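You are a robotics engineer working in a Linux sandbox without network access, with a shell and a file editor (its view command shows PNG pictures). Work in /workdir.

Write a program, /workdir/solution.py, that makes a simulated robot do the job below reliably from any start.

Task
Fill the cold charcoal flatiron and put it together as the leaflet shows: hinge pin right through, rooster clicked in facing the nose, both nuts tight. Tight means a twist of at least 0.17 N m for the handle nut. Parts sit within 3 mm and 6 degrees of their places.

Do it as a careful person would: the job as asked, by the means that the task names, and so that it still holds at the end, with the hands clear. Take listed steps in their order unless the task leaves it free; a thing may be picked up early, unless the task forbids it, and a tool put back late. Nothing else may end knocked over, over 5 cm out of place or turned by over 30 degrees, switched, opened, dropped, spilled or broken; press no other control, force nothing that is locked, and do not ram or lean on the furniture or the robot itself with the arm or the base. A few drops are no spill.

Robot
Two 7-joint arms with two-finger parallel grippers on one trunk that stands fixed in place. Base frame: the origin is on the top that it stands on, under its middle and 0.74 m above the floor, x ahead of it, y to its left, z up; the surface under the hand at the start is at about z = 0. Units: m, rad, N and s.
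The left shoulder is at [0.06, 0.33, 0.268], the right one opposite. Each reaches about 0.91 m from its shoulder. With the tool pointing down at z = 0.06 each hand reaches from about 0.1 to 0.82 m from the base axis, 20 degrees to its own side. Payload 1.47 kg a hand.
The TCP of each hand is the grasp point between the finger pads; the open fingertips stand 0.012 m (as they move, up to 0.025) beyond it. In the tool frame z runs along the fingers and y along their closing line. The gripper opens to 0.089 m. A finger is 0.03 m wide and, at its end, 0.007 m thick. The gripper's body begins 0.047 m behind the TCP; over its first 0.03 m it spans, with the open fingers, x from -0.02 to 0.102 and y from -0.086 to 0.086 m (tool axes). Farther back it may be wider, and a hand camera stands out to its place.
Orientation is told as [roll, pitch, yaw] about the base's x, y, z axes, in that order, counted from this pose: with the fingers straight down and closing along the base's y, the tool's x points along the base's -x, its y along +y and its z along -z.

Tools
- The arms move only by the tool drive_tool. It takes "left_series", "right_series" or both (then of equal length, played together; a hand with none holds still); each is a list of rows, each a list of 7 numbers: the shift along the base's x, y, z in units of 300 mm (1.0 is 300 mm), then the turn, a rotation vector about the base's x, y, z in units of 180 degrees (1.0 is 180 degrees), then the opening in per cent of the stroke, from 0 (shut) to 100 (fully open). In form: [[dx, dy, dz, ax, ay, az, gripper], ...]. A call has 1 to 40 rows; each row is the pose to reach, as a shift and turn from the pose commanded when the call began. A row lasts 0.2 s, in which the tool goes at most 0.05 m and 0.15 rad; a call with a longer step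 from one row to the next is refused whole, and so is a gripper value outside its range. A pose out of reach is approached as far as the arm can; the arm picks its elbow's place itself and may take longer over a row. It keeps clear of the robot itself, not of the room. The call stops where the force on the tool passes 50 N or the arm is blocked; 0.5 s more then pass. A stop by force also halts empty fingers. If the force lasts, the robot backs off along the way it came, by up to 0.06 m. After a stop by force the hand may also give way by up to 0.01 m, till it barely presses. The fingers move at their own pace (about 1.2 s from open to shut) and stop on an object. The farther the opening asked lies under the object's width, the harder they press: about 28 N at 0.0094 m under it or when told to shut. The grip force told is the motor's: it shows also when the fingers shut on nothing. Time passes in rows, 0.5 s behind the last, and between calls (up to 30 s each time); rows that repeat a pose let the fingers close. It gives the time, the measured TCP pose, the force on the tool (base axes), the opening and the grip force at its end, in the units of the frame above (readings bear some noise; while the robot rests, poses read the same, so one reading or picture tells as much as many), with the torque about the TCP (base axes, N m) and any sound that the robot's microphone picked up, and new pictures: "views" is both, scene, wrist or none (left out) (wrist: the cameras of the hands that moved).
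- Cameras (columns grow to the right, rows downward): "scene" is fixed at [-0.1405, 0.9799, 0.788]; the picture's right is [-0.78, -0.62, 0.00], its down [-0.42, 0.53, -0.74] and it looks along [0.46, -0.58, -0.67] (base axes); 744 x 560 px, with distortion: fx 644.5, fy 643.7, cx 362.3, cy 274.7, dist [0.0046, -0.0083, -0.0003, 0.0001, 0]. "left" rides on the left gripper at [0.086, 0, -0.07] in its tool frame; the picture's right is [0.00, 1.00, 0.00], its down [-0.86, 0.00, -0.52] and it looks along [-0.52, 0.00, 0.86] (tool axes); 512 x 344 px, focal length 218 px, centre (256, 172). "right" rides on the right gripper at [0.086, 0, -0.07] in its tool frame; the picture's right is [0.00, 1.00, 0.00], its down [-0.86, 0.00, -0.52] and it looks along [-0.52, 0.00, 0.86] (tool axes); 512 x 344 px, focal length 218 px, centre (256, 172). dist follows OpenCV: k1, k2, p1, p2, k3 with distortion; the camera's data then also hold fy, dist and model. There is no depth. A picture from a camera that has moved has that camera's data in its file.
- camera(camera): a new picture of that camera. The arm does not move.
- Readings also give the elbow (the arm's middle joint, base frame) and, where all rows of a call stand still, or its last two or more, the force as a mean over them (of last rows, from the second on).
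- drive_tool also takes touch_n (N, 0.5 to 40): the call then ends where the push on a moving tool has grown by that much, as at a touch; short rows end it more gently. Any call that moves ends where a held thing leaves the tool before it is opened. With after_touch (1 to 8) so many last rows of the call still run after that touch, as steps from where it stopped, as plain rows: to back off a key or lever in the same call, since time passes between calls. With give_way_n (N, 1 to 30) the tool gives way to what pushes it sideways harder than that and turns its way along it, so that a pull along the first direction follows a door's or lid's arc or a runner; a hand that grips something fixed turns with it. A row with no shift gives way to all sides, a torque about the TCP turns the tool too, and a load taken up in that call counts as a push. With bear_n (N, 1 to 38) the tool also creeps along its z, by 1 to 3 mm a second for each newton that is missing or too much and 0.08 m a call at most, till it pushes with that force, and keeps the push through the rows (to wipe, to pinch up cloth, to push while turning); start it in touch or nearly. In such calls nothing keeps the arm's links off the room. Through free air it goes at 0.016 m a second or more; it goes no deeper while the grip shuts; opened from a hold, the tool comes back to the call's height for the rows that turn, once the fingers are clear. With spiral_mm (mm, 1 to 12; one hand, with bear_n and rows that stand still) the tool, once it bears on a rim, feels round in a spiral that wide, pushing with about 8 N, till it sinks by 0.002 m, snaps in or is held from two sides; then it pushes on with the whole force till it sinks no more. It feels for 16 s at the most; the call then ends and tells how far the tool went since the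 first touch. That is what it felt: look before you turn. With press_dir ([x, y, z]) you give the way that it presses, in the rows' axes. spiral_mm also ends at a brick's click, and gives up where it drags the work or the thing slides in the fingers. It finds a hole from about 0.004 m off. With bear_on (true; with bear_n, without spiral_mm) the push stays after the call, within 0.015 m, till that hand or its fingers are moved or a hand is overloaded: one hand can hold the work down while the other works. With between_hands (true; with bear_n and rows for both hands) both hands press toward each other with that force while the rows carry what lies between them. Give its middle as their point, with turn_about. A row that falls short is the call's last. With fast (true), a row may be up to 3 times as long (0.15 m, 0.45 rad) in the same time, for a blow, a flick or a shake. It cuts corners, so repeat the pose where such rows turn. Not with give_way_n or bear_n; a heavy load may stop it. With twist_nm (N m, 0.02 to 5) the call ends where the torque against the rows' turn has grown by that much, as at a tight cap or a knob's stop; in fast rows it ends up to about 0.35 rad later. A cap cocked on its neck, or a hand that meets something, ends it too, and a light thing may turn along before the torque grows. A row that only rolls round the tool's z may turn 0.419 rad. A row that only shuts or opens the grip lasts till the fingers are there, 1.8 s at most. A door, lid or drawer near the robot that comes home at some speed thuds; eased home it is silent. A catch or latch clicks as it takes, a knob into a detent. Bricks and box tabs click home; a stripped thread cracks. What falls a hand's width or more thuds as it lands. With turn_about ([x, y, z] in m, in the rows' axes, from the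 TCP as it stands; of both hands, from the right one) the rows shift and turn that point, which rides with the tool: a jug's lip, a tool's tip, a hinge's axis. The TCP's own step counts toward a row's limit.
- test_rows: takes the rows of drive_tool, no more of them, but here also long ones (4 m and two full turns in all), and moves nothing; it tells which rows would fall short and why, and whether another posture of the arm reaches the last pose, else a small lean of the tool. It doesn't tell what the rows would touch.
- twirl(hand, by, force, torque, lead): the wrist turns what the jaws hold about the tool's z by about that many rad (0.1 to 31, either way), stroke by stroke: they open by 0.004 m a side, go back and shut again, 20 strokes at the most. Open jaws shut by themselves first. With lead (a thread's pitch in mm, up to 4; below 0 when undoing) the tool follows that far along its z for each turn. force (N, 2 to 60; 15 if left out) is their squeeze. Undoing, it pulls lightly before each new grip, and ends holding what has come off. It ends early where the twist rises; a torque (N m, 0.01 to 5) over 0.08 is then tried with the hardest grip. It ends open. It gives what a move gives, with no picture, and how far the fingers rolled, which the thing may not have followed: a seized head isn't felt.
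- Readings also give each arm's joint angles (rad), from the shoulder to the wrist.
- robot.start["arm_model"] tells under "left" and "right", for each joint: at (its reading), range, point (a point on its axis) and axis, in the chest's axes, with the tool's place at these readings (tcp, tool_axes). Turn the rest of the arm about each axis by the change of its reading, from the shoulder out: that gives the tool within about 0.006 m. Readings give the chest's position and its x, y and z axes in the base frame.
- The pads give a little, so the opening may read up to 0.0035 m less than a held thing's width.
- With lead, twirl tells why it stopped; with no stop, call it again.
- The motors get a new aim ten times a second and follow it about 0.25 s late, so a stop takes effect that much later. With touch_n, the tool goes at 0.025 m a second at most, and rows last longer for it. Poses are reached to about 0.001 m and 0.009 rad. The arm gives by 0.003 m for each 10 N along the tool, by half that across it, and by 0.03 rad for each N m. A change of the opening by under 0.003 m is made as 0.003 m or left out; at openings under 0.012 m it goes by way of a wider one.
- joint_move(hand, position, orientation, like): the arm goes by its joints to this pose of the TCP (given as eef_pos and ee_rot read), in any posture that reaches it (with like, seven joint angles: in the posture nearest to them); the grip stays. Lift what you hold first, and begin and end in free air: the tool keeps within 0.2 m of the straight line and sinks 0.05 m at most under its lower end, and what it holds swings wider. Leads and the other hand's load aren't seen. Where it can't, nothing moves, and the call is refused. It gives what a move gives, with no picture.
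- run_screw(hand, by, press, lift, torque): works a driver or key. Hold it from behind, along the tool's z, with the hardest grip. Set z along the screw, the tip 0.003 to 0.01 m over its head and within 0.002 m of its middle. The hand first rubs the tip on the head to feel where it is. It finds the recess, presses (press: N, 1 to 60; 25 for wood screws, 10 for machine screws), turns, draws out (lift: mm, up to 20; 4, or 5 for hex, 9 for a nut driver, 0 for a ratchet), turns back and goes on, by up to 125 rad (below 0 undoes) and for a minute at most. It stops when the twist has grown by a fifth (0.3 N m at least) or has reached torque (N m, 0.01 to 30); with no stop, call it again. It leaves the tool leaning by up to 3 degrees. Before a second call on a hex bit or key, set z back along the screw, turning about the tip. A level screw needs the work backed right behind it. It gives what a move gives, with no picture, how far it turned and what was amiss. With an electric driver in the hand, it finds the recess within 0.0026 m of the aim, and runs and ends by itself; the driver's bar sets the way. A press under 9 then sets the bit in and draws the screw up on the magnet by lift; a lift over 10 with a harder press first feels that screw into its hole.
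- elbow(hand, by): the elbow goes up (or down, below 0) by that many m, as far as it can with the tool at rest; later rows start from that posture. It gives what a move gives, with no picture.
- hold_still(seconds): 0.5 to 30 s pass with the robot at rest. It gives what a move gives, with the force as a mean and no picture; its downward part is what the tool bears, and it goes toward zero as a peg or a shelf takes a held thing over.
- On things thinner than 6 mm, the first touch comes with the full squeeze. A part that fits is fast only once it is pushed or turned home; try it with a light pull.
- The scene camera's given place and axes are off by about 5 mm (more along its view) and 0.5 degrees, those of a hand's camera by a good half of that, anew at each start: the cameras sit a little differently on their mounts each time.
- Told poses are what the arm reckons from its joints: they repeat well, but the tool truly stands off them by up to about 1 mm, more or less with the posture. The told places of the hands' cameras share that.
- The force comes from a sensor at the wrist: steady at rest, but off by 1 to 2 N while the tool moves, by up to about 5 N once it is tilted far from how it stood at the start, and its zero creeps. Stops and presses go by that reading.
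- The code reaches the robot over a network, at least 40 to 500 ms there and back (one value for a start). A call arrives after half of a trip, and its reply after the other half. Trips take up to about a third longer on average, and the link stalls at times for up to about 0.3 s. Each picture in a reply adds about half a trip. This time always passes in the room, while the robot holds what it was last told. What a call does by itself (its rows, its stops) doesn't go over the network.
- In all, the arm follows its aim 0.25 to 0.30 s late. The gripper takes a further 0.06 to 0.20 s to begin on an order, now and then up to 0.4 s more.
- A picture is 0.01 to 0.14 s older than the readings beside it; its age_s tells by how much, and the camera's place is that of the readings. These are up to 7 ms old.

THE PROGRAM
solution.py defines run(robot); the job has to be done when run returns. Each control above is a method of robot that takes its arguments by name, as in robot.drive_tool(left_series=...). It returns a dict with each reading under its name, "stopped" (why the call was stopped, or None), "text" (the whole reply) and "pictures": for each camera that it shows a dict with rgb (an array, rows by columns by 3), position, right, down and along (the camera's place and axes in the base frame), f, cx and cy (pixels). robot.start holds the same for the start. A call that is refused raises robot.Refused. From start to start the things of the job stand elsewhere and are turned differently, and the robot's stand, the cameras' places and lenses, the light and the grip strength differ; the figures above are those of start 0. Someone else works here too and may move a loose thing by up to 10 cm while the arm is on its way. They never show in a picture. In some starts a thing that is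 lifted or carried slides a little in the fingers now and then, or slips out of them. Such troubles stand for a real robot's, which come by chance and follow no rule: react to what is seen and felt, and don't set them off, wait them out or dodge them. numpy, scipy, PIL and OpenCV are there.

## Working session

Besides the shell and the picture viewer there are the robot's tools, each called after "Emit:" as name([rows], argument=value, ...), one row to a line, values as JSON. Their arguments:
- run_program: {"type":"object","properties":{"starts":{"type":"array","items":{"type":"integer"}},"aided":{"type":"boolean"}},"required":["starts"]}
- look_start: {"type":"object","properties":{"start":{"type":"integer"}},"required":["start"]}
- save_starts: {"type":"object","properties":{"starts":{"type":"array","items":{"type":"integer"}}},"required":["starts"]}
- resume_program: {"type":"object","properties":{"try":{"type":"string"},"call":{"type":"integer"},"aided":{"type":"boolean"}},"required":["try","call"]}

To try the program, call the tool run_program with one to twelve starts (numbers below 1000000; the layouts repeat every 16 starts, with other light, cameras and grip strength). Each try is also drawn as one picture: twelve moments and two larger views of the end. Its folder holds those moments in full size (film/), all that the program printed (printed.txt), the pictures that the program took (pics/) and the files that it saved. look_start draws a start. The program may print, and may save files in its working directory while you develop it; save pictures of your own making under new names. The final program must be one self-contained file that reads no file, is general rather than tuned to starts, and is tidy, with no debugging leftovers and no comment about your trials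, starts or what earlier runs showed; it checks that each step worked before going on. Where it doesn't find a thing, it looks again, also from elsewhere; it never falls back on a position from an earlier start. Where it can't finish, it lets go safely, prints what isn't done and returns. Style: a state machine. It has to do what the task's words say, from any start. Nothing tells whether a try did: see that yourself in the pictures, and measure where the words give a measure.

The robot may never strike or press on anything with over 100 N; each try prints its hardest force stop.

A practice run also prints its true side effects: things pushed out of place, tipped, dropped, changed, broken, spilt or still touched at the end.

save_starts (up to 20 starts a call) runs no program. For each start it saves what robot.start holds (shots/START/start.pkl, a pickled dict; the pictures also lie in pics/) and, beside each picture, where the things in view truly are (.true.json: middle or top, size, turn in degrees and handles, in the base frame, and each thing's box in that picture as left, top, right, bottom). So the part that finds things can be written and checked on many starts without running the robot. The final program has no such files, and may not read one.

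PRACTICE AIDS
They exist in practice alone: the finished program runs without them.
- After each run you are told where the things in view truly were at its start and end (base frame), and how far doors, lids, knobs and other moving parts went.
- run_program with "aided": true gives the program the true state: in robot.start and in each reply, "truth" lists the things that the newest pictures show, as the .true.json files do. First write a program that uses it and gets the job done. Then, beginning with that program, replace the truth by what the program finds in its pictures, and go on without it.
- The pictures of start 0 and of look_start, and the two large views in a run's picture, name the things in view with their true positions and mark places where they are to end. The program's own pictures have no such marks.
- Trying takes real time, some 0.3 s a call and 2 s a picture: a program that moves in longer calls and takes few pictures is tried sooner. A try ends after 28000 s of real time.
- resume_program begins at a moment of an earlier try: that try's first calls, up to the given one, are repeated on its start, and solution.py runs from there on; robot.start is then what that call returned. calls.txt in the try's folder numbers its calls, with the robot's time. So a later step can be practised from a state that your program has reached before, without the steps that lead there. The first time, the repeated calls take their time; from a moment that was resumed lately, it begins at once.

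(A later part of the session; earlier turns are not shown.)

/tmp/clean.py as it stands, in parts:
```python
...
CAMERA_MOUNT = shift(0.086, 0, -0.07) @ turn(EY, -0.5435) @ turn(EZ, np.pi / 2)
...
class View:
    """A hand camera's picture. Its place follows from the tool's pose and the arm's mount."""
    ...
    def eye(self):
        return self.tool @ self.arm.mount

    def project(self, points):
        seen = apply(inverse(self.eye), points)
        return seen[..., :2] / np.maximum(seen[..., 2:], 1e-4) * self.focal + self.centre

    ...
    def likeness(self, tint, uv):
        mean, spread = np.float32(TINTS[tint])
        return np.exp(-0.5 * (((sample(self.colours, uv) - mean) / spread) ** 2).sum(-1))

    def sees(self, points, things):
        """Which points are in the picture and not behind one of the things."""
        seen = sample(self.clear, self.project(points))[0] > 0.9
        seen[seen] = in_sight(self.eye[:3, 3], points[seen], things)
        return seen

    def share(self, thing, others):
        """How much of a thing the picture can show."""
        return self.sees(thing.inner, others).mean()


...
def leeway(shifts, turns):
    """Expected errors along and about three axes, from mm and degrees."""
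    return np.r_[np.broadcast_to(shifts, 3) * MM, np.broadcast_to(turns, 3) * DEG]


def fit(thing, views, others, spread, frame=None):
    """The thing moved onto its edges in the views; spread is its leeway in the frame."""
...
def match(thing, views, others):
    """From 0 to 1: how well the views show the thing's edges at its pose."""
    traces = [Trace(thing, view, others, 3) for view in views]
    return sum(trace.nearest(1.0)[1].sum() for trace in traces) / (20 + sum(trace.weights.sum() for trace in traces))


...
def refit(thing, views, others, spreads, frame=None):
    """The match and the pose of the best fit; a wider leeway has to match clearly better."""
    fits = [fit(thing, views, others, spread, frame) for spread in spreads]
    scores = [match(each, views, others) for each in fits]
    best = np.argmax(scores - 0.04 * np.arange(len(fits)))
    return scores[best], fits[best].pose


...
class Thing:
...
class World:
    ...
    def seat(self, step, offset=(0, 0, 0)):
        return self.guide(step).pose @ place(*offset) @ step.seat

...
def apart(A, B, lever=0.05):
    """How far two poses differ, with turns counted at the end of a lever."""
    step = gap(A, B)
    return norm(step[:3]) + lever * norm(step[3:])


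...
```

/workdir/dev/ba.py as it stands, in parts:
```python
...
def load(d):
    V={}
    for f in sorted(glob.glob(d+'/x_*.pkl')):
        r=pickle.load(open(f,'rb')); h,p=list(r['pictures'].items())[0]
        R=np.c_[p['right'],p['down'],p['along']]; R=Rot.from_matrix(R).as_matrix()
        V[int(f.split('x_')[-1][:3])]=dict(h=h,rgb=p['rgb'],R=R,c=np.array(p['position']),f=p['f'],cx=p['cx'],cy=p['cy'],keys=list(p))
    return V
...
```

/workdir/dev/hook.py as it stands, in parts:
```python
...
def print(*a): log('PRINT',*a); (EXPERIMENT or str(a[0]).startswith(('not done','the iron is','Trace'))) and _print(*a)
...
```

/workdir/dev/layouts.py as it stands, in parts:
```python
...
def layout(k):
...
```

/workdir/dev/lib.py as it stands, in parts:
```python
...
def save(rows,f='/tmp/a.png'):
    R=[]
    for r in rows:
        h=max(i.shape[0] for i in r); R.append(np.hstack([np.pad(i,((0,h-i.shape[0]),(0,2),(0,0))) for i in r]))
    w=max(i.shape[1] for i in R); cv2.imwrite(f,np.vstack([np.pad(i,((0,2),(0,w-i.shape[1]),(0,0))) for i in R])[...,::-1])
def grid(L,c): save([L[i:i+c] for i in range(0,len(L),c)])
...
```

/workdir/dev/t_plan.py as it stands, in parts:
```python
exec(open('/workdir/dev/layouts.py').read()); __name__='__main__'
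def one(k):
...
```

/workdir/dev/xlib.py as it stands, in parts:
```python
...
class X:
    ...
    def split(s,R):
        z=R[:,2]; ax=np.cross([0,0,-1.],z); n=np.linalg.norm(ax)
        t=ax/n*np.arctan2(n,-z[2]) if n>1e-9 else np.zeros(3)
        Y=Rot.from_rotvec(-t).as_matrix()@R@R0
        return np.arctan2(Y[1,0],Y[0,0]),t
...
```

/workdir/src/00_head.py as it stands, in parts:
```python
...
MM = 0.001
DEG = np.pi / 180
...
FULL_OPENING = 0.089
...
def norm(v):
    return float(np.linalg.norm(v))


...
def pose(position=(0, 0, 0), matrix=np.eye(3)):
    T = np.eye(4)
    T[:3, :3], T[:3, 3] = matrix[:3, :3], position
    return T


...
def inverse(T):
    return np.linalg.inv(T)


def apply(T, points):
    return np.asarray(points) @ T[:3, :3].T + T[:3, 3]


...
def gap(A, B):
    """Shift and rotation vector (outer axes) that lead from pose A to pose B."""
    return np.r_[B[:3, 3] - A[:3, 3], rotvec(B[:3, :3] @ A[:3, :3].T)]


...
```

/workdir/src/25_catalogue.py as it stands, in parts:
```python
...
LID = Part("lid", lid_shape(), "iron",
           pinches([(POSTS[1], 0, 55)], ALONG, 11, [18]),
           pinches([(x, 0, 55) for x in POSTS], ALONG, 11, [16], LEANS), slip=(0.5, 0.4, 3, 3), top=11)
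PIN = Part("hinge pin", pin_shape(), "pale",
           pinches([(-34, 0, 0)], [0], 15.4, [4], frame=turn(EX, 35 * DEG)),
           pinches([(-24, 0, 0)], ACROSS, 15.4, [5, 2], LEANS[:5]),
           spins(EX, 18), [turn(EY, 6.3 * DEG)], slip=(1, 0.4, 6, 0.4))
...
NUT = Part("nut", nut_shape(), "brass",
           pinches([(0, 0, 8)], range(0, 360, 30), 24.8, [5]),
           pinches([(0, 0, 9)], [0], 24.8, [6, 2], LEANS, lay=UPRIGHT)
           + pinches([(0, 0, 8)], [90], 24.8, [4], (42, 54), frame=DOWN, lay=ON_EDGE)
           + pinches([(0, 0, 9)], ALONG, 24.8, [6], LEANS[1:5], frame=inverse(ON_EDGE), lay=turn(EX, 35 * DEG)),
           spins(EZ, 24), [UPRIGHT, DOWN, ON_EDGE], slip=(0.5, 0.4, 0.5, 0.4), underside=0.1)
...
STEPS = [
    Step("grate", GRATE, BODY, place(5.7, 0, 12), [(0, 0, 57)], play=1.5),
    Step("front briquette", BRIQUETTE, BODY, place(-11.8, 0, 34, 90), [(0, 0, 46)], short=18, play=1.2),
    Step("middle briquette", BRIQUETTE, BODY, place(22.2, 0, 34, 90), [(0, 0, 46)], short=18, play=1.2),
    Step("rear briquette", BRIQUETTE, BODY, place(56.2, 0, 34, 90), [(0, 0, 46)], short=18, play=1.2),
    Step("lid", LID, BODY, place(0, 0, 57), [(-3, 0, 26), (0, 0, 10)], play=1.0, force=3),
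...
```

Emit:
run_program(starts=[112,113,114,115,116,117,118,119,120,121,122,123])

```text
start 112: the program ran to its end; ended at 1761 s after 878 calls; force stops 0; side effects: none; picture: runs/061_start112/film.png
truly, at the start (base frame, m): fire grate middle [0.198, 0.595, 0.023], turned -53.0 degrees; charcoal briquette middle [0.301, 0.739, 0.012], turned -30.0 degrees; charcoal briquette middle [0.46, 0.432, 0.021], turned -84.0 degrees; charcoal briquette middle [0.452, 0.631, 0.021], turned 77.0 degrees; flatiron lid middle [0.24, 0.026, 0.061], turned 58.0 degrees; hinge pin middle [0.422, 0.145, 0.026], turned -90.0 degrees; heat shield middle [0.417, 0.252, 0.015], turned 110.0 degrees; wooden handle middle [0.377, 0.025, 0.02], turned -90.0 degrees; rooster latch middle [0.496, 0.576, 0.008], turned 14.0 degrees; handle nut middle [0.419, 0.041, 0.016], turned 175.0 degrees; handle nut middle [0.54, -0.014, 0.007], turned -116.0 degrees; charcoal flatiron leaflet middle [0.616, 0.28, 0.133], turned -86.0 degrees; flatiron body middle [0.292, 0.299, 0.05], turned -90.0 degrees; charcoal flatiron work board middle [0.342, 0.3, 0.017], turned -90.0 degrees
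truly, at the end (base frame, m): flatiron lid middle [0.292, 0.3, 0.118], turned -91.0 degrees; hinge pin middle [0.287, 0.204, 0.079], turned -91.0 degrees; heat shield middle [0.293, 0.294, 0.095], turned 89.0 degrees; wooden handle middle [0.293, 0.294, 0.146], turned 90.0 degrees; rooster latch middle [0.293, 0.383, 0.087], turned -90.0 degrees; handle nut middle [0.292, 0.248, 0.164], turned 66.0 degrees; handle nut middle [0.293, 0.34, 0.164], turned 110.0 degrees; folded orange pouch middle [0.16, 0.865, 0.009], turned -96.0 degrees; coiled strap middle [0.061, 0.881, 0.009], turned 90.0 degrees; folded green pouch middle [0.26, 0.9, 0.009], turned -86.0 degrees
truly, parts that move: pink mailer right inner wall turns from 90 (shut) to 0 (open) degrees: 0 at the start, 0 to 0 on the way, 0 at the end; pink mailer right wall top turns from 90 (shut) to 0 (open) degrees: 0 at the start, 0 to 0 on the way, 0 at the end; pink mailer right lid wing turns from 90 (shut) to 0 (open) degrees: 0 at the start, 0 to 0 on the way, 0 at the end
the iron is put together

start 113: the program ran to its end; ended at 1881 s after 854 calls; force stops 0; side effects: none; picture: runs/061_start113/film.png
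truly, at the start (base frame, m): fire grate middle [0.125, 0.508, 0.023], turned 124.0 degrees; charcoal briquette middle [0.389, 0.717, 0.012], turned 87.0 degrees; charcoal briquette middle [0.424, 0.485, 0.021], turned 101.0 degrees; charcoal briquette middle [0.26, 0.508, 0.021], turned 0.0 degrees; flatiron lid middle [0.13, 0.038, 0.058], turned -99.0 degrees; hinge pin middle [0.372, 0.145, 0.026], turned -90.0 degrees; heat shield middle [0.376, 0.254, 0.015], turned 139.0 degrees; wooden handle middle [0.336, -0.076, 0.02], turned 96.0 degrees; rooster latch middle [0.401, 0.392, 0.017], turned 153.0 degrees; handle nut middle [0.54, 0.048, 0.007], turned 58.0 degrees; handle nut middle [0.488, -0.024, 0.007], turned -156.0 degrees; charcoal flatiron leaflet middle [0.578, 0.321, 0.133], turned -89.0 degrees; flatiron body middle [0.242, 0.3, 0.05], turned -90.0 degrees; charcoal flatiron work board middle [0.292, 0.3, 0.017], turned -90.0 degrees
truly, at the end (base frame, m): flatiron lid middle [0.242, 0.301, 0.118], turned -91.0 degrees; heat shield middle [0.243, 0.294, 0.095], turned 89.0 degrees; wooden handle middle [0.243, 0.294, 0.146], turned 90.0 degrees; rooster latch middle [0.243, 0.383, 0.087], turned -90.0 degrees; handle nut middle [0.243, 0.341, 0.164], turned -45.0 degrees; folded orange pouch middle [0.11, 0.865, 0.009], turned -96.0 degrees; folded green pouch middle [0.21, 0.9, 0.009], turned -86.0 degrees
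truly, parts that move: pink mailer right inner wall turns from 90 (shut) to 0 (open) degrees: 0 at the start, 0 to 0 on the way, 0 at the end
the iron is put together

start 114: the program ran to its end; ended at 1921 s after 827 calls; force stops 0; side effects: none; picture: runs/061_start114/film.png
truly, at the start (base frame, m): fire grate middle [0.199, 0.522, 0.023], turned 36.0 degrees; charcoal briquette middle [0.389, 0.446, 0.021], turned -46.0 degrees; charcoal briquette middle [0.31, 0.577, 0.021], turned -176.0 degrees; charcoal briquette middle [0.208, 0.285, 0.021], turned -21.0 degrees; flatiron lid middle [0.218, 0.058, 0.061], turned 69.0 degrees; hinge pin middle [0.422, 0.145, 0.026], turned -90.0 degrees; heat shield middle [0.423, 0.218, 0.015], turned 179.0 degrees; wooden handle middle [0.377, 0.025, 0.02], turned -90.0 degrees; rooster latch middle [0.452, 0.516, 0.017], turned 151.0 degrees; handle nut middle [0.516, -0.003, 0.007], turned -73.0 degrees; handle nut middle [0.465, -0.026, 0.016], turned -95.0 degrees; flatiron body middle [0.292, 0.3, 0.05], turned -90.0 degrees; charcoal flatiron work board middle [0.342, 0.3, 0.017], turned -90.0 degrees; charcoal flatiron leaflet middle [0.618, 0.316, 0.133], turned -93.0 degrees
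truly, at the end (base frame, m): flatiron lid middle [0.292, 0.3, 0.118], turned -90.0 degrees; heat shield middle [0.292, 0.294, 0.095], turned -90.0 degrees; wooden handle middle [0.292, 0.294, 0.146], turned 90.0 degrees; rooster latch middle [0.292, 0.383, 0.087], turned -90.0 degrees; handle nut middle [0.292, 0.34, 0.164], turned 113.0 degrees; folded green pouch middle [0.26, 0.9, 0.009], turned -86.0 degrees
truly, parts that move: pink mailer right inner wall turns from 90 (shut) to 0 (open) degrees: 0 at the start, 0 to 0 on the way, 0 at the end
insert: the heat shield has left the fingers
the iron is put together

start 115: the program ran to its end; ended at 1686 s after 815 calls; force stops 0; side effects: none; picture: runs/061_start115/film.png
truly, at the start (base frame, m): fire grate middle [0.211, 0.519, 0.027], turned -48.0 degrees; charcoal briquette middle [0.42, 0.611, 0.021], turned 25.0 degrees; charcoal briquette middle [0.385, 0.45, 0.021], turned 72.0 degrees; charcoal briquette middle [0.415, 0.541, 0.021], turned 101.0 degrees; flatiron lid middle [0.198, -0.053, 0.061], turned 28.0 degrees; hinge pin middle [0.372, 0.145, 0.026], turned -90.0 degrees; heat shield middle [0.354, 0.25, 0.015], turned -74.0 degrees; wooden handle middle [0.429, -0.091, 0.018], turned -31.0 degrees; rooster latch middle [0.371, 0.689, 0.01], turned -55.0 degrees; handle nut middle [0.379, 0.084, 0.016], turned 35.0 degrees; handle nut middle [0.5, 0.012, 0.007], turned 108.0 degrees; charcoal flatiron leaflet middle [0.567, 0.334, 0.133], turned -91.0 degrees; flatiron body middle [0.242, 0.3, 0.05], turned -90.0 degrees; charcoal flatiron work board middle [0.292, 0.3, 0.017], turned -90.0 degrees
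truly, at the end (base frame, m): flatiron lid middle [0.242, 0.3, 0.118], turned -90.0 degrees; hinge pin middle [0.237, 0.204, 0.079], turned -90.0 degrees; heat shield middle [0.242, 0.294, 0.095], turned -90.0 degrees; wooden handle middle [0.241, 0.295, 0.146], turned 90.0 degrees; rooster latch middle [0.242, 0.383, 0.087], turned -90.0 degrees; handle nut middle [0.242, 0.34, 0.164], turned -7.0 degrees; handle nut middle [0.242, 0.248, 0.164], turned 125.0 degrees; folded orange pouch middle [0.11, 0.865, 0.009], turned -96.0 degrees; coiled strap middle [0.01, 0.881, 0.009], turned 90.0 degrees
truly, parts that move: pink mailer right inner wall turns from 90 (shut) to 0 (open) degrees: 0 at the start, 0 to 0 on the way, 0 at the end
the iron is put together

start 116: the program ran to its end; ended at 1716 s after 865 calls; force stops 0; side effects: none; picture: runs/061_start116/film.png
truly, at the start (base frame, m): fire grate middle [0.143, 0.581, 0.023], turned 23.0 degrees; charcoal briquette middle [0.286, 0.623, 0.021], turned 58.0 degrees; charcoal briquette middle [0.374, 0.517, 0.021], turned 11.0 degrees; charcoal briquette middle [0.469, 0.602, 0.012], turned -25.0 degrees; flatiron lid middle [0.196, 0.003, 0.061], turned 95.0 degrees; hinge pin middle [0.372, 0.145, 0.026], turned -90.0 degrees; heat shield middle [0.372, 0.279, 0.015], turned 20.0 degrees; wooden handle middle [0.34, 0.006, 0.02], turned -54.0 degrees; rooster latch middle [0.165, 0.232, 0.017], turned 92.0 degrees; handle nut middle [0.423, 0.078, 0.016], turned 64.0 degrees; handle nut middle [0.523, 0.01, 0.007], turned -106.0 degrees; folded orange pouch middle [0.11, 0.865, 0.009], turned -96.0 degrees; folded green pouch middle [0.21, 0.9, 0.009], turned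 -86.0 degrees; coiled strap middle [0.01, 0.881, 0.009], turned 90.0 degrees; flatiron body middle [0.242, 0.3, 0.05], turned -90.0 degrees; charcoal flatiron work board middle [0.292, 0.3, 0.017], turned -90.0 degrees
truly, at the end (base frame, m): flatiron lid middle [0.243, 0.3, 0.118], turned -91.0 degrees; hinge pin middle [0.237, 0.204, 0.079], turned -90.0 degrees; heat shield middle [0.243, 0.294, 0.095], turned -90.0 degrees; wooden handle middle [0.243, 0.295, 0.146], turned 90.0 degrees; rooster latch middle [0.243, 0.383, 0.087], turned -90.0 degrees; handle nut middle [0.243, 0.248, 0.164], turned -128.0 degrees; handle nut middle [0.244, 0.34, 0.164], turned 18.0 degrees; folded green pouch middle [0.21, 0.9, 0.009], turned -86.0 degrees; coiled strap middle [0.01, 0.881, 0.009], turned 90.0 degrees
truly, parts that move: pink mailer right inner wall turns from 90 (shut) to 0 (open) degrees: 0 at the start, 0 to 0 on the way, 0 at the end; pink mailer right wall top turns from 90 (shut) to 0 (open) degrees: 0 at the start, 0 to 0 on the way, 0 at the end; pink mailer right back ear turns from 90 (shut) to 0 (open) degrees: 0 at the start, 0 to 0 on the way, 0 at the end
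pick: the briquette is not where it was
pick: the fingers did not close on the rooster
the iron is put together

start 117: the program ran to its end; ended at 1904 s after 1085 calls; force stops 0; side effects: none; picture: runs/061_start117/film.png
truly, at the start (base frame, m): fire grate middle [0.23, 0.565, 0.025], turned 58.0 degrees; charcoal briquette middle [0.353, 0.614, 0.021], turned -18.0 degrees; charcoal briquette middle [0.466, 0.465, 0.021], turned 85.0 degrees; charcoal briquette middle [0.204, 0.422, 0.021], turned -143.0 degrees; flatiron lid middle [0.198, -0.052, 0.061], turned 42.0 degrees; hinge pin middle [0.422, 0.095, 0.026], turned -90.0 degrees; heat shield middle [0.441, 0.316, 0.015], turned 4.0 degrees; wooden handle middle [0.441, -0.003, 0.02], turned -38.0 degrees; rooster latch middle [0.272, 0.437, 0.017], turned -10.0 degrees; handle nut middle [0.428, -0.086, 0.016], turned -30.0 degrees; handle nut middle [0.556, -0.107, 0.007], turned 19.0 degrees; coiled strap middle [0.061, 0.831, 0.009], turned 90.0 degrees; folded orange pouch middle [0.16, 0.815, 0.009], turned -96.0 degrees; flatiron body middle [0.292, 0.249, 0.05], turned -90.0 degrees; folded green pouch middle [0.26, 0.85, 0.009], turned -86.0 degrees; charcoal flatiron work board middle [0.342, 0.25, 0.017], turned -90.0 degrees
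truly, at the end (base frame, m): flatiron lid middle [0.293, 0.247, 0.118], turned -91.0 degrees; hinge pin middle [0.287, 0.152, 0.079], turned -90.0 degrees; heat shield middle [0.293, 0.241, 0.095], turned 89.0 degrees; wooden handle middle [0.292, 0.241, 0.146], turned 89.0 degrees; rooster latch middle [0.293, 0.33, 0.087], turned -90.0 degrees; handle nut middle [0.292, 0.195, 0.164], turned -22.0 degrees; handle nut middle [0.293, 0.287, 0.164], turned 40.0 degrees; folded green pouch middle [0.26, 0.85, 0.009], turned -86.0 degrees; pink mailer right inner wall middle [0.11, 0.956, 0.002], turned to 0.0 degrees (shut 90.0, open 0.0)
truly, parts that move: pink mailer right inner wall turns from 90 (shut) to 0 (open) degrees: 0 at the start, 0 to 0 on the way, 0 at the end
insert: the rooster does not go in
the iron is put together

start 118: the program ran to its end; ended at 1676 s after 859 calls; force stops 0; side effects: none; picture: runs/061_start118/film.png
truly, at the start (base frame, m): fire grate middle [0.21, 0.502, 0.027], turned 42.0 degrees; charcoal briquette middle [0.381, 0.629, 0.021], turned 57.0 degrees; charcoal briquette middle [0.252, 0.655, 0.021], turned -105.0 degrees; charcoal briquette middle [0.415, 0.482, 0.021], turned -35.0 degrees; flatiron lid middle [0.218, -0.026, 0.061], turned -102.0 degrees; hinge pin middle [0.372, 0.145, 0.026], turned -90.0 degrees; heat shield middle [0.409, 0.268, 0.015], turned 85.0 degrees; wooden handle middle [0.541, 0.008, 0.011], turned -163.0 degrees; rooster latch middle [0.161, 0.289, 0.017], turned 50.0 degrees; handle nut middle [0.415, 0.067, 0.016], turned -108.0 degrees; handle nut middle [0.402, 0.012, 0.016], turned -80.0 degrees; charcoal flatiron leaflet middle [0.577,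 0.382, 0.133], turned -90.0 degrees; flatiron body middle [0.242, 0.299, 0.05], turned -90.0 degrees; charcoal flatiron work board middle [0.292, 0.3, 0.017], turned -90.0 degrees
truly, at the end (base frame, m): flatiron lid middle [0.243, 0.3, 0.118], turned -90.0 degrees; heat shield middle [0.243, 0.294, 0.095], turned 90.0 degrees; wooden handle middle [0.243, 0.294, 0.146], turned 90.0 degrees; rooster latch middle [0.243, 0.382, 0.087], turned -90.0 degrees; handle nut middle [0.243, 0.34, 0.164], turned 14.0 degrees; handle nut middle [0.242, 0.248, 0.164], turned 100.0 degrees; folded green pouch middle [0.21, 0.9, 0.009], turned -86.0 degrees
truly, parts that move: pink mailer right inner wall turns from 90 (shut) to 0 (open) degrees: 0 at the start, 0 to 0 on the way, 0 at the end
the iron is put together

start 119: the program ran to its end; ended at 1790 s after 879 calls; force stops 0; side effects: none; picture: runs/061_start119/film.png
truly, at the start (base frame, m): fire grate middle [0.279, 0.566, 0.027], turned 118.0 degrees; charcoal briquette middle [0.455, 0.382, 0.021], turned 51.0 degrees; charcoal briquette middle [0.455, 0.614, 0.021], turned 114.0 degrees; charcoal briquette middle [0.37, 0.378, 0.021], turned -180.0 degrees; flatiron lid middle [0.272, 0.0, 0.061], turned -90.0 degrees; hinge pin middle [0.422, 0.095, 0.026], turned -90.0 degrees; heat shield middle [0.398, 0.249, 0.015], turned -112.0 degrees; wooden handle middle [0.377, -0.025, 0.02], turned -90.0 degrees; rooster latch middle [0.397, 0.612, 0.016], turned -163.0 degrees; handle nut middle [0.53, -0.05, 0.007], turned -112.0 degrees; handle nut middle [0.431, -0.116, 0.016], turned 8.0 degrees; flatiron body middle [0.292, 0.25, 0.05], turned -90.0 degrees; charcoal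 flatiron work board middle [0.342, 0.25, 0.017], turned -90.0 degrees; charcoal flatiron leaflet middle [0.61, 0.292, 0.133], turned -86.0 degrees
truly, at the end (base frame, m): flatiron lid middle [0.292, 0.25, 0.118], turned -91.0 degrees; heat shield middle [0.292, 0.244, 0.095], turned 90.0 degrees; wooden handle middle [0.292, 0.244, 0.146], turned 89.0 degrees; rooster latch middle [0.292, 0.333, 0.087], turned -90.0 degrees; handle nut middle [0.293, 0.29, 0.164], turned 103.0 degrees; folded orange pouch middle [0.16, 0.815, 0.009], turned -96.0 degrees; coiled strap middle [0.06, 0.831, 0.009], turned 90.0 degrees; folded green pouch middle [0.26, 0.85, 0.009], turned -86.0 degrees; pink mailer right inner wall middle [0.11, 0.956, 0.002], turned to 0.0 degrees (shut 90.0, open 0.0)
truly, parts that move: pink mailer right inner wall turns from 90 (shut) to 0 (open) degrees: 0 at the start, 0 to 0 on the way, 0 at the end; pink mailer right wall top turns from 90 (shut) to 0 (open) degrees: 0 at the start, 0 to 0 on the way, 0 at the end
pick: the heat shield is not where it was
the iron is put together

start 120: the program ran to its end; ended at 1788 s after 843 calls; force stops 0; side effects: none; picture: runs/061_start120/film.png
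truly, at the start (base frame, m): fire grate middle [0.222, 0.656, 0.023], turned -97.0 degrees; charcoal briquette middle [0.117, 0.509, 0.012], turned 17.0 degrees; charcoal briquette middle [0.332, 0.596, 0.021], turned -49.0 degrees; charcoal briquette middle [0.272, 0.496, 0.021], turned 25.0 degrees; flatiron lid middle [0.203, -0.026, 0.061], turned 25.0 degrees; hinge pin middle [0.372, 0.145, 0.026], turned -90.0 degrees; heat shield middle [0.382, 0.28, 0.015], turned 81.0 degrees; wooden handle middle [0.499, -0.067, 0.011], turned -137.0 degrees; rooster latch middle [0.393, 0.435, 0.017], turned -172.0 degrees; handle nut middle [0.374, 0.038, 0.016], turned -161.0 degrees; handle nut middle [0.392, -0.005, 0.016], turned -90.0 degrees; charcoal flatiron leaflet middle [0.563, 0.271, 0.133], turned -95.0 degrees; flatiron body middle [0.242, 0.3, 0.05], turned -90.0 degrees; charcoal flatiron work board middle [0.292, 0.3, 0.017], turned -90.0 degrees
truly, at the end (base frame, m): flatiron lid middle [0.242, 0.3, 0.118], turned -91.0 degrees; heat shield middle [0.243, 0.294, 0.095], turned -91.0 degrees; wooden handle middle [0.243, 0.293, 0.146], turned -90.0 degrees; rooster latch middle [0.242, 0.383, 0.087], turned -89.0 degrees; handle nut middle [0.243, 0.34, 0.164], turned -148.0 degrees; folded green pouch middle [0.21, 0.9, 0.009], turned -86.0 degrees
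truly, parts that move: pink mailer right inner wall turns from 90 (shut) to 0 (open) degrees: 0 at the start, 0 to 0 on the way, 0 at the end
the iron is put together

start 121: the program ran to its end; ended at 1919 s after 841 calls; force stops 0; side effects: none; picture: runs/061_start121/film.png
truly, at the start (base frame, m): fire grate middle [0.242, 0.612, 0.024], turned 168.0 degrees; charcoal briquette middle [0.463, 0.534, 0.021], turned 28.0 degrees; charcoal briquette middle [0.181, 0.33, 0.012], turned -178.0 degrees; charcoal briquette middle [0.183, 0.487, 0.017], turned -91.0 degrees; flatiron lid middle [0.27, 0.005, 0.061], turned -105.0 degrees; hinge pin middle [0.422, 0.145, 0.026], turned -90.0 degrees; heat shield middle [0.443, 0.289, 0.015], turned -114.0 degrees; wooden handle middle [0.424, -0.087, 0.016], turned 0.0 degrees; rooster latch middle [0.386, 0.697, 0.01], turned -7.0 degrees; handle nut middle [0.556, 0.024, 0.007], turned 71.0 degrees; handle nut middle [0.421, -0.024, 0.016], turned -166.0 degrees; coiled strap middle [0.06, 0.881, 0.009], turned 90.0 degrees; folded orange pouch middle [0.16, 0.865, 0.009], turned -96.0 degrees; flatiron body middle [0.292, 0.3, 0.05], turned -90.0 degrees; charcoal flatiron work board middle [0.342, 0.3, 0.017], turned -90.0 degrees; charcoal flatiron leaflet middle [0.615, 0.3, 0.133], turned -90.0 degrees
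truly, at the end (base frame, m): flatiron lid middle [0.293, 0.3, 0.118], turned -91.0 degrees; hinge pin middle [0.287, 0.203, 0.079], turned -91.0 degrees; heat shield middle [0.293, 0.294, 0.095], turned -91.0 degrees; wooden handle middle [0.293, 0.293, 0.146], turned 89.0 degrees; rooster latch middle [0.293, 0.382, 0.087], turned -89.0 degrees; handle nut middle [0.292, 0.248, 0.164], turned -81.0 degrees; handle nut middle [0.293, 0.34, 0.164], turned 22.0 degrees; folded orange pouch middle [0.16, 0.865, 0.009], turned -96.0 degrees
truly, parts that move: pink mailer right inner wall turns from 90 (shut) to 0 (open) degrees: 0 at the start, 0 to 0 on the way, 0 at the end; pink mailer right wall top turns from 90 (shut) to 0 (open) degrees: 0 at the start, 0 to 0 on the way, 0 at the end; pink mailer right lid wing turns from 90 (shut) to 0 (open) degrees: 0 at the start, 0 to 0 on the way, 0 at the end
the iron is put together

start 122: the program ran to its end; ended at 1789 s after 880 calls; force stops 0; side effects: none; picture: runs/061_start122/film.png
truly, at the start (base frame, m): fire grate middle [0.158, 0.59, 0.025], turned 79.0 degrees; charcoal briquette middle [0.257, 0.582, 0.021], turned 154.0 degrees; charcoal briquette middle [0.397, 0.399, 0.021], turned 156.0 degrees; charcoal briquette middle [0.098, 0.428, 0.012], turned -47.0 degrees; flatiron lid middle [0.182, 0.034, 0.061], turned -135.0 degrees; hinge pin middle [0.372, 0.145, 0.026], turned -90.0 degrees; heat shield middle [0.393, 0.255, 0.015], turned -74.0 degrees; wooden handle middle [0.327, 0.025, 0.02], turned -90.0 degrees; rooster latch middle [0.364, 0.496, 0.017], turned -35.0 degrees; handle nut middle [0.44, 0.094, 0.011], turned 146.0 degrees; handle nut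 middle [0.499, -0.047, 0.007], turned 168.0 degrees; folded orange pouch middle [0.11, 0.865, 0.009], turned -96.0 degrees; coiled strap middle [0.01, 0.881, 0.009], turned 90.0 degrees; charcoal flatiron leaflet middle [0.573, 0.308, 0.133], turned -90.0 degrees; flatiron body middle [0.242, 0.3, 0.05], turned -90.0 degrees; charcoal flatiron work board middle [0.292, 0.3, 0.017], turned -90.0 degrees
truly, at the end (base frame, m): flatiron lid middle [0.242, 0.3, 0.118], turned -91.0 degrees; hinge pin middle [0.237, 0.204, 0.079], turned -91.0 degrees; heat shield middle [0.243, 0.294, 0.095], turned 90.0 degrees; wooden handle middle [0.243, 0.293, 0.146], turned -90.0 degrees; rooster latch middle [0.243, 0.383, 0.087], turned -89.0 degrees; handle nut middle [0.242, 0.248, 0.164], turned 125.0 degrees; handle nut middle [0.243, 0.34, 0.164], turned -52.0 degrees
truly, parts that move: pink mailer right inner wall turns from 90 (shut) to 0 (open) degrees: 0 at the start, 0 to 0 on the way, 0 at the end
pick: the nut is not where it was
the iron is put together

start 123: the program ran to its end; ended at 1670 s after 798 calls; force stops 0; side effects: none; picture: runs/061_start123/film.png
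truly, at the start (base frame, m): fire grate middle [0.234, 0.567, 0.027], turned -107.0 degrees; charcoal briquette middle [0.371, 0.599, 0.021], turned -147.0 degrees; charcoal briquette middle [0.185, 0.367, 0.012], turned 9.0 degrees; charcoal briquette middle [0.441, 0.605, 0.021], turned 176.0 degrees; flatiron lid middle [0.247, -0.002, 0.061], turned 104.0 degrees; hinge pin middle [0.422, 0.095, 0.026], turned -90.0 degrees; heat shield middle [0.444, 0.193, 0.015], turned 138.0 degrees; wooden handle middle [0.362, -0.107, 0.02], turned -77.0 degrees; rooster latch middle [0.4, 0.485, 0.017], turned 150.0 degrees; handle nut middle [0.508, -0.019, 0.007], turned 162.0 degrees; handle nut middle [0.473, -0.072, 0.016], turned -173.0 degrees; coiled strap middle [0.061, 0.831, 0.009], turned 90.0 degrees; folded orange pouch middle [0.16, 0.815, 0.009], turned -96.0 degrees; folded green pouch middle [0.26, 0.85, 0.009], turned -86.0 degrees; pink mailer right inner wall middle [0.11, 0.956, 0.002], turned to 0.0 degrees (shut 90.0, open 0.0); pink mailer right wall top middle [0.11, 0.99, 0.002], turned to 0.0 degrees (shut 90.0, open 0.0)
truly, at the end (base frame, m): flatiron lid middle [0.293, 0.25, 0.118], turned -91.0 degrees; hinge pin middle [0.287, 0.153, 0.079], turned -91.0 degrees; heat shield middle [0.293, 0.243, 0.095], turned 90.0 degrees; wooden handle middle [0.293, 0.244, 0.146], turned 89.0 degrees; rooster latch middle [0.292, 0.332, 0.087], turned -90.0 degrees; handle nut middle [0.293, 0.29, 0.164], turned -96.0 degrees; handle nut middle [0.292, 0.198, 0.164], turned 6.0 degrees; folded orange pouch middle [0.16, 0.815, 0.009], turned -96.0 degrees; coiled strap middle [0.061, 0.831, 0.009], turned 90.0 degrees; folded green pouch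 middle [0.26, 0.85, 0.009], turned -86.0 degrees; pink mailer right inner wall middle [0.11, 0.956, 0.002], turned to 0.0 degrees (shut 90.0, open 0.0)
truly, parts that move: pink mailer right inner wall turns from 90 (shut) to 0 (open) degrees: 0 at the start, 0 to 0 on the way, 0 at the end; pink mailer right wall top turns from 90 (shut) to 0 (open) degrees: 0 at the start, 0 to 0 on the way, 0 at the end
the iron is put together
```

```bash
cd /workdir; ls runs/061_start114 runs/061_start114/film; ls runs/061_start114/pics | wc -l; ls runs/061_start114/pics | tail -12; f=$(ls runs/061_start114/pics/*.json | tail -1); cat $f | head -c 700; echo; grep -n camera runs/061_start114/calls.txt | tail -3; tail -4 runs/061_start114/calls.txt | cut -c1-200; sed -n 1,30p dev/lib.py | cut -c1-220
```

```text
runs/061_start114:
calls.txt
film
film.png
pics
printed.txt
solution.py

runs/061_start114/film:
00_0s.png
01_47s.png
02_100s.png
03_192s.png
04_303s.png
05_476s.png
06_655s.png
07_859s.png
08_1057s.png
09_1306s.png
10_1620s.png
11_1921s.png
284
868_left.json
868_left.png
871_left.json
871_left.png
875_left.json
875_left.png
881_left.json
881_left.png
886_left.json
886_left.png
891_left.json
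891_left.png
{"position": [0.2438, 0.3525, 0.2472], "right": [-0.5029, 0.8644, 0.0024], "down": [0.7415, 0.4299, 0.5152], "along": [0.4442, 0.2609, -0.8571], "f": 217.9, "cx": 256.0, "cy": 172.0, "age_s": 0.018}
815:815 1895.4 s camera
820:820 1905.1 s camera
825:825 1913.9 s camera
824 1913.5 s hold_still
825 1913.9 s camera
826 1916.1 s drive_tool
827 1920.4 s joint_move
import glob,sys,pickle,time,os
sys.path.insert(0,'/workdir/dev')
for _f in sorted(glob.glob('/workdir/src/*.py')): exec(compile(open(_f).read(),_f,'exec'))
np.set_printoptions(precision=2,suppress=True,linewidth=170)
def save(rows,f='/tmp/a.png'):
    R=[]
    for r in rows:
        h=max(i.shape[0] for i in r); R.append(np.hstack([np.pad(i,((0,h-i.shape[0]),(0,2),(0,0))) for i in r]))
    w=max(i.shape[1] for i in R); cv2.imwrite(f,np.vstack([np.pad(i,((0,2),(0,w-i.shape[1]),(0,0))) for i in R])[...,::-1])
def grid(L,c): save([L[i:i+c] for i in range(0,len(L),c)])
KIND={'fire grate':GRATE,'charcoal briquette':BRIQUETTE,'flatiron lid':LID,'hinge pin':PIN,'heat shield':SHIELD,'wooden handle':HANDLE,'rooster latch':ROOSTER,'handle nut':NUT,'flatiron body':BODY,'charcoal flatiron work
def loadrun(d):
    V=[dict(pickle.load(open(f,'rb')),tag=f[:-4].split('_')[-1]) for f in sorted(glob.glob(d+'/v_*.pkl'))]; T={}
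    for v in V:
        for t in v['truth']:
            if t['name'] in KIND and not any(u['name']==t['name'] and norm(np.subtract(u['centre'],t['centre']))<.01 for u in T.values()): T[len(T)]=t
    return V,list(T.values())
SETS=[d for d in sorted(glob.glob('/workdir/runs/02[02]_*')) if glob.glob(d+'/v_*')]
class FA:
    def __init__(s): s.mount=CAMERA_MOUNT
def mkviews(V):
    A={h:FA() for h in HANDS}; out=[]
    for v in V:
        a=A[v['hand']]; a.tool=v['tool']; a.width=v['width']; w=View(v['pic'],a); w.tag=v['tag']; w.hand=v['hand']; out.append(w)
    return A,out
def overlay(view,things,others=(),box=None,s=2,size=110):
    if box is None:
        c=view.project(things[0].middle); c=np.clip(c,size//2,(512-size//2,344-size//2)).astype(int); box=(*(c-size//2),*(c+size//2))
    im=cv2.resize((255*(view.rgb/255)**.75).astype('uint8')[box[1]:box[3],box[0]:box[2]],None,fx=s,fy=s,interpolation=cv2.INTER_CUBIC)
    for t in things:
```

View /workdir/runs/061_start114/film.png

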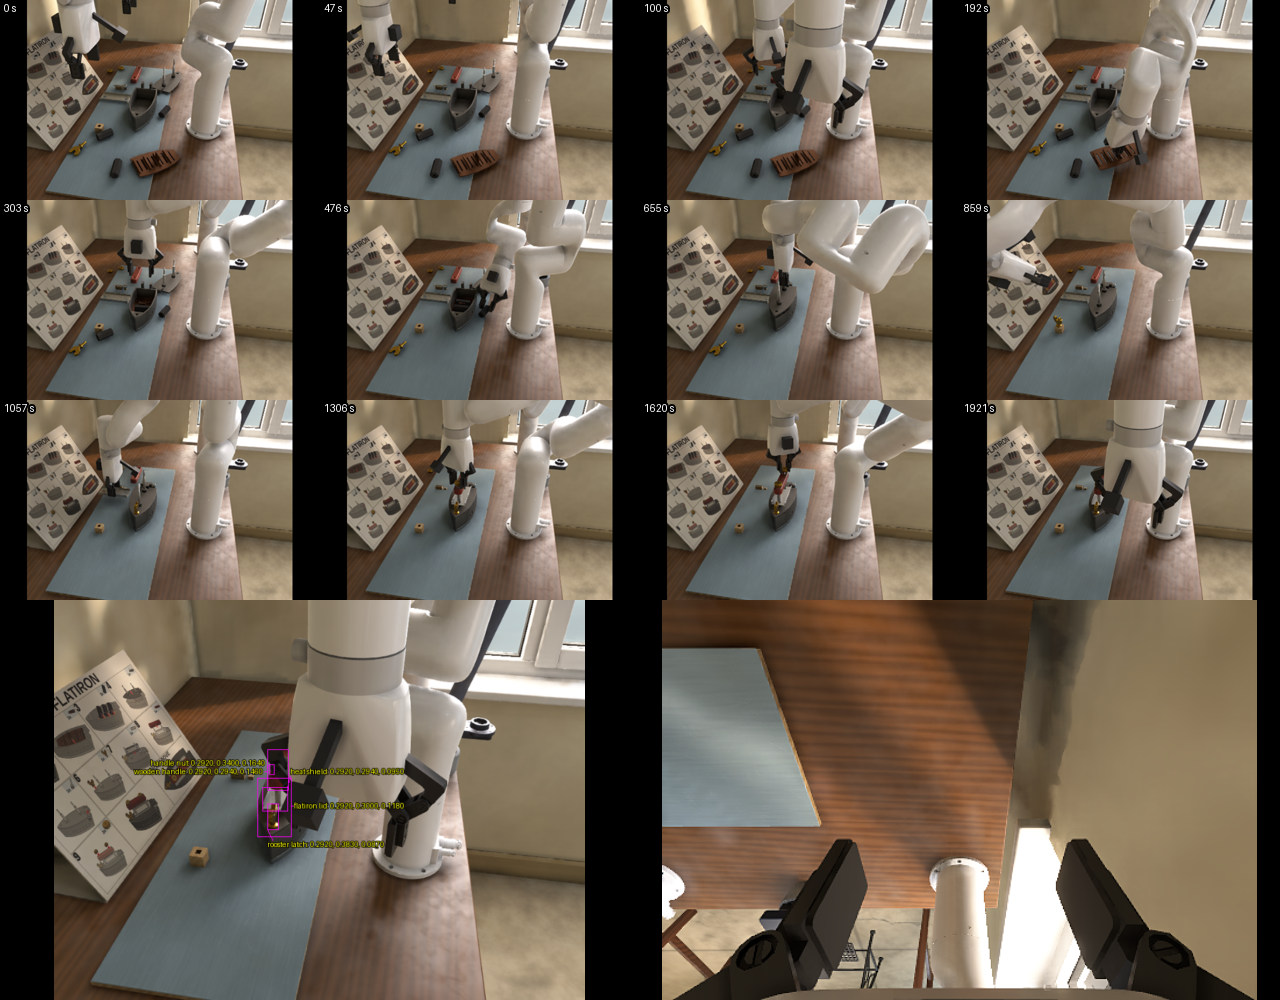

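```bash
cd /workdir && cat > dev/V <<'E'
#!/usr/bin/env python
"""V batch : measure hidden parts of unaided runs from their pictures; sheet -> /tmp/a.png"""
exec(open('/workdir/dev/layouts.py').read())
def view(f,width=FULL_OPENING):
    c=json.load(open(f)); a=FA(); a.width=width
    E=pose(c['position'],Rotation.from_matrix(np.c_[c['right'],c['down'],c['along']]).as_matrix()); a.tool=E@inverse(CAMERA_MOUNT)
    return View(dict(c,rgb=cv2.imread(f[:-4]+'png')[...,::-1].copy()),a)
def register(v,body,others):
    seen=fit(body,[v],others,leeway(3,.7)); v.arm.mount=inverse(v.tool)@body.pose@inverse(seen.pose)@v.eye
def crop(v,p,r):
    c=v.project(p); h=int(r*v.focal/norm(p-v.eye[:3,3]))
    return cv2.resize((255*(cv2.getRectSubPix(v.rgb,(2*h,2*h),tuple(map(float,np.clip(c,0,(511,343)))))/255)**.6).astype('uint8'),(250,250),interpolation=cv2.INTER_CUBIC)
L=[]
for d in sorted(glob.glob(f'/workdir/runs/{sys.argv[1]}*')):
    k=int(d.split('start')[1]); w,_=layout(k%16); body=w.iron[0]; lid=Thing(LID,w.seat(STEPS[4])); w.things=[body,lid]
    P=[Thing(s.part,w.seat(s)) for s in STEPS]
    F=sorted((f for f in glob.glob(d+'/pics/*.json') if 'scene' not in f),key=lambda f:int(f.split('/')[-1].split('_')[0]))
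    def near(f): c=json.load(open(f)); return norm((np.array(c['position'])-P[2].middle)[:2])<.14 and c['position'][2]<.32
    good=[]
    for f in filter(near,F[25:110]):
        v=view(f); register(v,body,[])
        if min(refit(t,[v],[body],[leeway((1.5,1.5,.2),(.2,.2,2))])[0] for t in P[:4])>.36 and match(body,[v],[])>.45 and min(v.share(t,[body]) for t in P[1:4])>.3: good.append((f,v))
    out=[]
    def meas(i,V,O):
        s,T=refit(P[i],V,[body]+[t for t in O if t is not P[i]],[leeway((2,2,1),(1,1,3))]); g=gap(P[i].pose,T)
        out.append(f"{P[i].part.name[:3]} {norm(apply(T,P[i].part.shape.middle)-P[i].middle)*1000:.1f}/{0 if P[i].part is NUT else norm(g[3:])/DEG:.0f}({s:.1f})")
    pair=[[a[1],b[1]] for a,b in zip(good,good[1:]) if F.index(b[0])-F.index(a[0])==1 and apart(a[1].tool,b[1].tool)>.03][-1:]
    V=pair[0] if pair else [g[1] for g in good[-1:]]
    for i in range(4) if V else (): meas(i,V,P[:4])
    E=[view(f) for f in F[-6:-2]]
    for v in E: register(v,body,P[4:])
    meas(5,E[2:],P); meas(10,E[:2],P)
    print(k,' '.join(out))
    b=max(E[2:],key=lambda v:v.sees(apply(P[5].pose,[(.029,0,.004),(-.025,0,.009)]),[body,*P[6:],lid]).sum())
    ims=[crop(max(V,key=lambda v:sum(v.share(t,[body]) for t in P[1:4])),P[2].middle,.075) if V else np.zeros((250,250,3),'uint8'),crop(b,P[5].middle+(0,.01,.025),.07)]
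    cv2.putText(ims[0],str(k),(4,18),0,.6,(255,255,0),2); L+=ims
grid(L,6)
E
chmod +x dev/V; dev/V 061
```

```text
112 gra 1.1/1(0.6) bri 1.4/1(0.7) bri 1.2/1(0.7) bri 0.6/1(0.7) hin 0.7/3(0.4) nut 1.5/0(0.5)
113 gra 0.2/0(0.6) bri 1.1/1(0.6) bri 2.5/2(0.7) bri 1.5/0(0.6) hin 0.7/1(0.4) nut 1.1/0(0.4)
114 gra 1.1/0(0.6) bri 0.3/0(0.6) bri 1.2/1(0.6) bri 2.1/0(0.7) hin 0.6/3(0.4) nut 0.4/0(0.5)
115 gra 1.9/2(0.6) bri 1.2/1(0.7) bri 1.3/1(0.7) bri 0.8/0(0.7) hin 1.7/1(0.5) nut 0.9/0(0.5)
116 gra 0.4/0(0.7) bri 1.0/0(0.7) bri 1.0/1(0.7) bri 1.3/0(0.7) hin 0.5/1(0.4) nut 1.2/0(0.5)
117 gra 1.5/1(0.6) bri 1.1/1(0.6) bri 1.1/0(0.6) bri 0.7/0(0.6) hin 1.5/1(0.4) nut 0.7/0(0.4)
118 gra 0.7/1(0.6) bri 0.9/3(0.7) bri 0.9/1(0.6) bri 0.8/1(0.4) hin 0.6/1(0.3) nut 1.5/0(0.4)
119 gra 2.2/0(0.6) bri 1.0/1(0.6) bri 0.2/1(0.7) bri 1.7/1(0.5) hin 3.8/1(0.3) nut 0.4/0(0.4)
120 gra 0.8/1(0.6) bri 1.8/1(0.6) bri 1.5/1(0.6) bri 1.1/0(0.6) hin 1.2/0(0.5) nut 1.4/0(0.4)
121 gra 1.6/0(0.5) bri 1.3/1(0.7) bri 0.8/0(0.7) bri 1.0/1(0.7) hin 1.1/1(0.4) nut 0.6/0(0.3)
122 gra 0.7/1(0.6) bri 1.3/2(0.6) bri 0.8/0(0.7) bri 0.4/1(0.5) hin 1.0/0(0.5) nut 1.1/0(0.4)
123 gra 1.5/0(0.5) bri 1.5/0(0.5) bri 1.0/0(0.4) bri 0.5/0(0.6) hin 1.1/0(0.4) nut 1.5/0(0.4)
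```

View /tmp/a.png

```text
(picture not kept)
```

```bash
cd /workdir && cat > /tmp/t13.py <<'E'
s=open('/workdir/dev/V').read(); exec(s[:s.index('L=[]')])
R=[]
for k in (118,120,123):
    d=f'/workdir/runs/061_start{k}'; w,_=layout(k%16); body=w.iron[0]; w.things=[body]; P=[Thing(s.part,w.seat(s)) for s in STEPS[:4]]
    F=sorted((f for f in glob.glob(d+'/pics/*.json') if 'scene' not in f),key=lambda f:int(f.split('/')[-1].split('_')[0]))
    G=[]
    for f in F[25:100]:
        v=view(f)
        if norm((v.eye[:3,3]-P[2].middle)[:2])<.16 and v.eye[2,3]<.33 and v.likeness('rust',v.project(apply(P[0].pose,[(x,y,10) for x in range(-60,70,10) for y in range(-30,31,10)]*np.array(MM))))[0].mean()>.04: G.append((f,v))
    row=[]
    for f,v in G[-6:]:
        im=crop(v,P[2].middle,.075); cv2.putText(im,f"{k} {f.split('/')[-1][:3]}",(4,18),0,.6,(255,255,0),2); row.append(im)
    R.append(row)
row=[]
for k in (117,119,120):
    d=f'/workdir/runs/061_start{k}'; w,_=layout(k%16); p=Thing(PIN,w.seat(STEPS[5]))
    F=sorted((f for f in glob.glob(d+'/pics/*.json') if 'scene' not in f),key=lambda f:int(f.split('/')[-1].split('_')[0]))
    for f in F[-4:-2]:
        im=crop(view(f),p.middle,.04); cv2.putText(im,f"{k}",(4,18),0,.6,(255,255,0),2); row.append(im)
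save(R+[row])
E
python /tmp/t13.py
```

```text
(no output)
```

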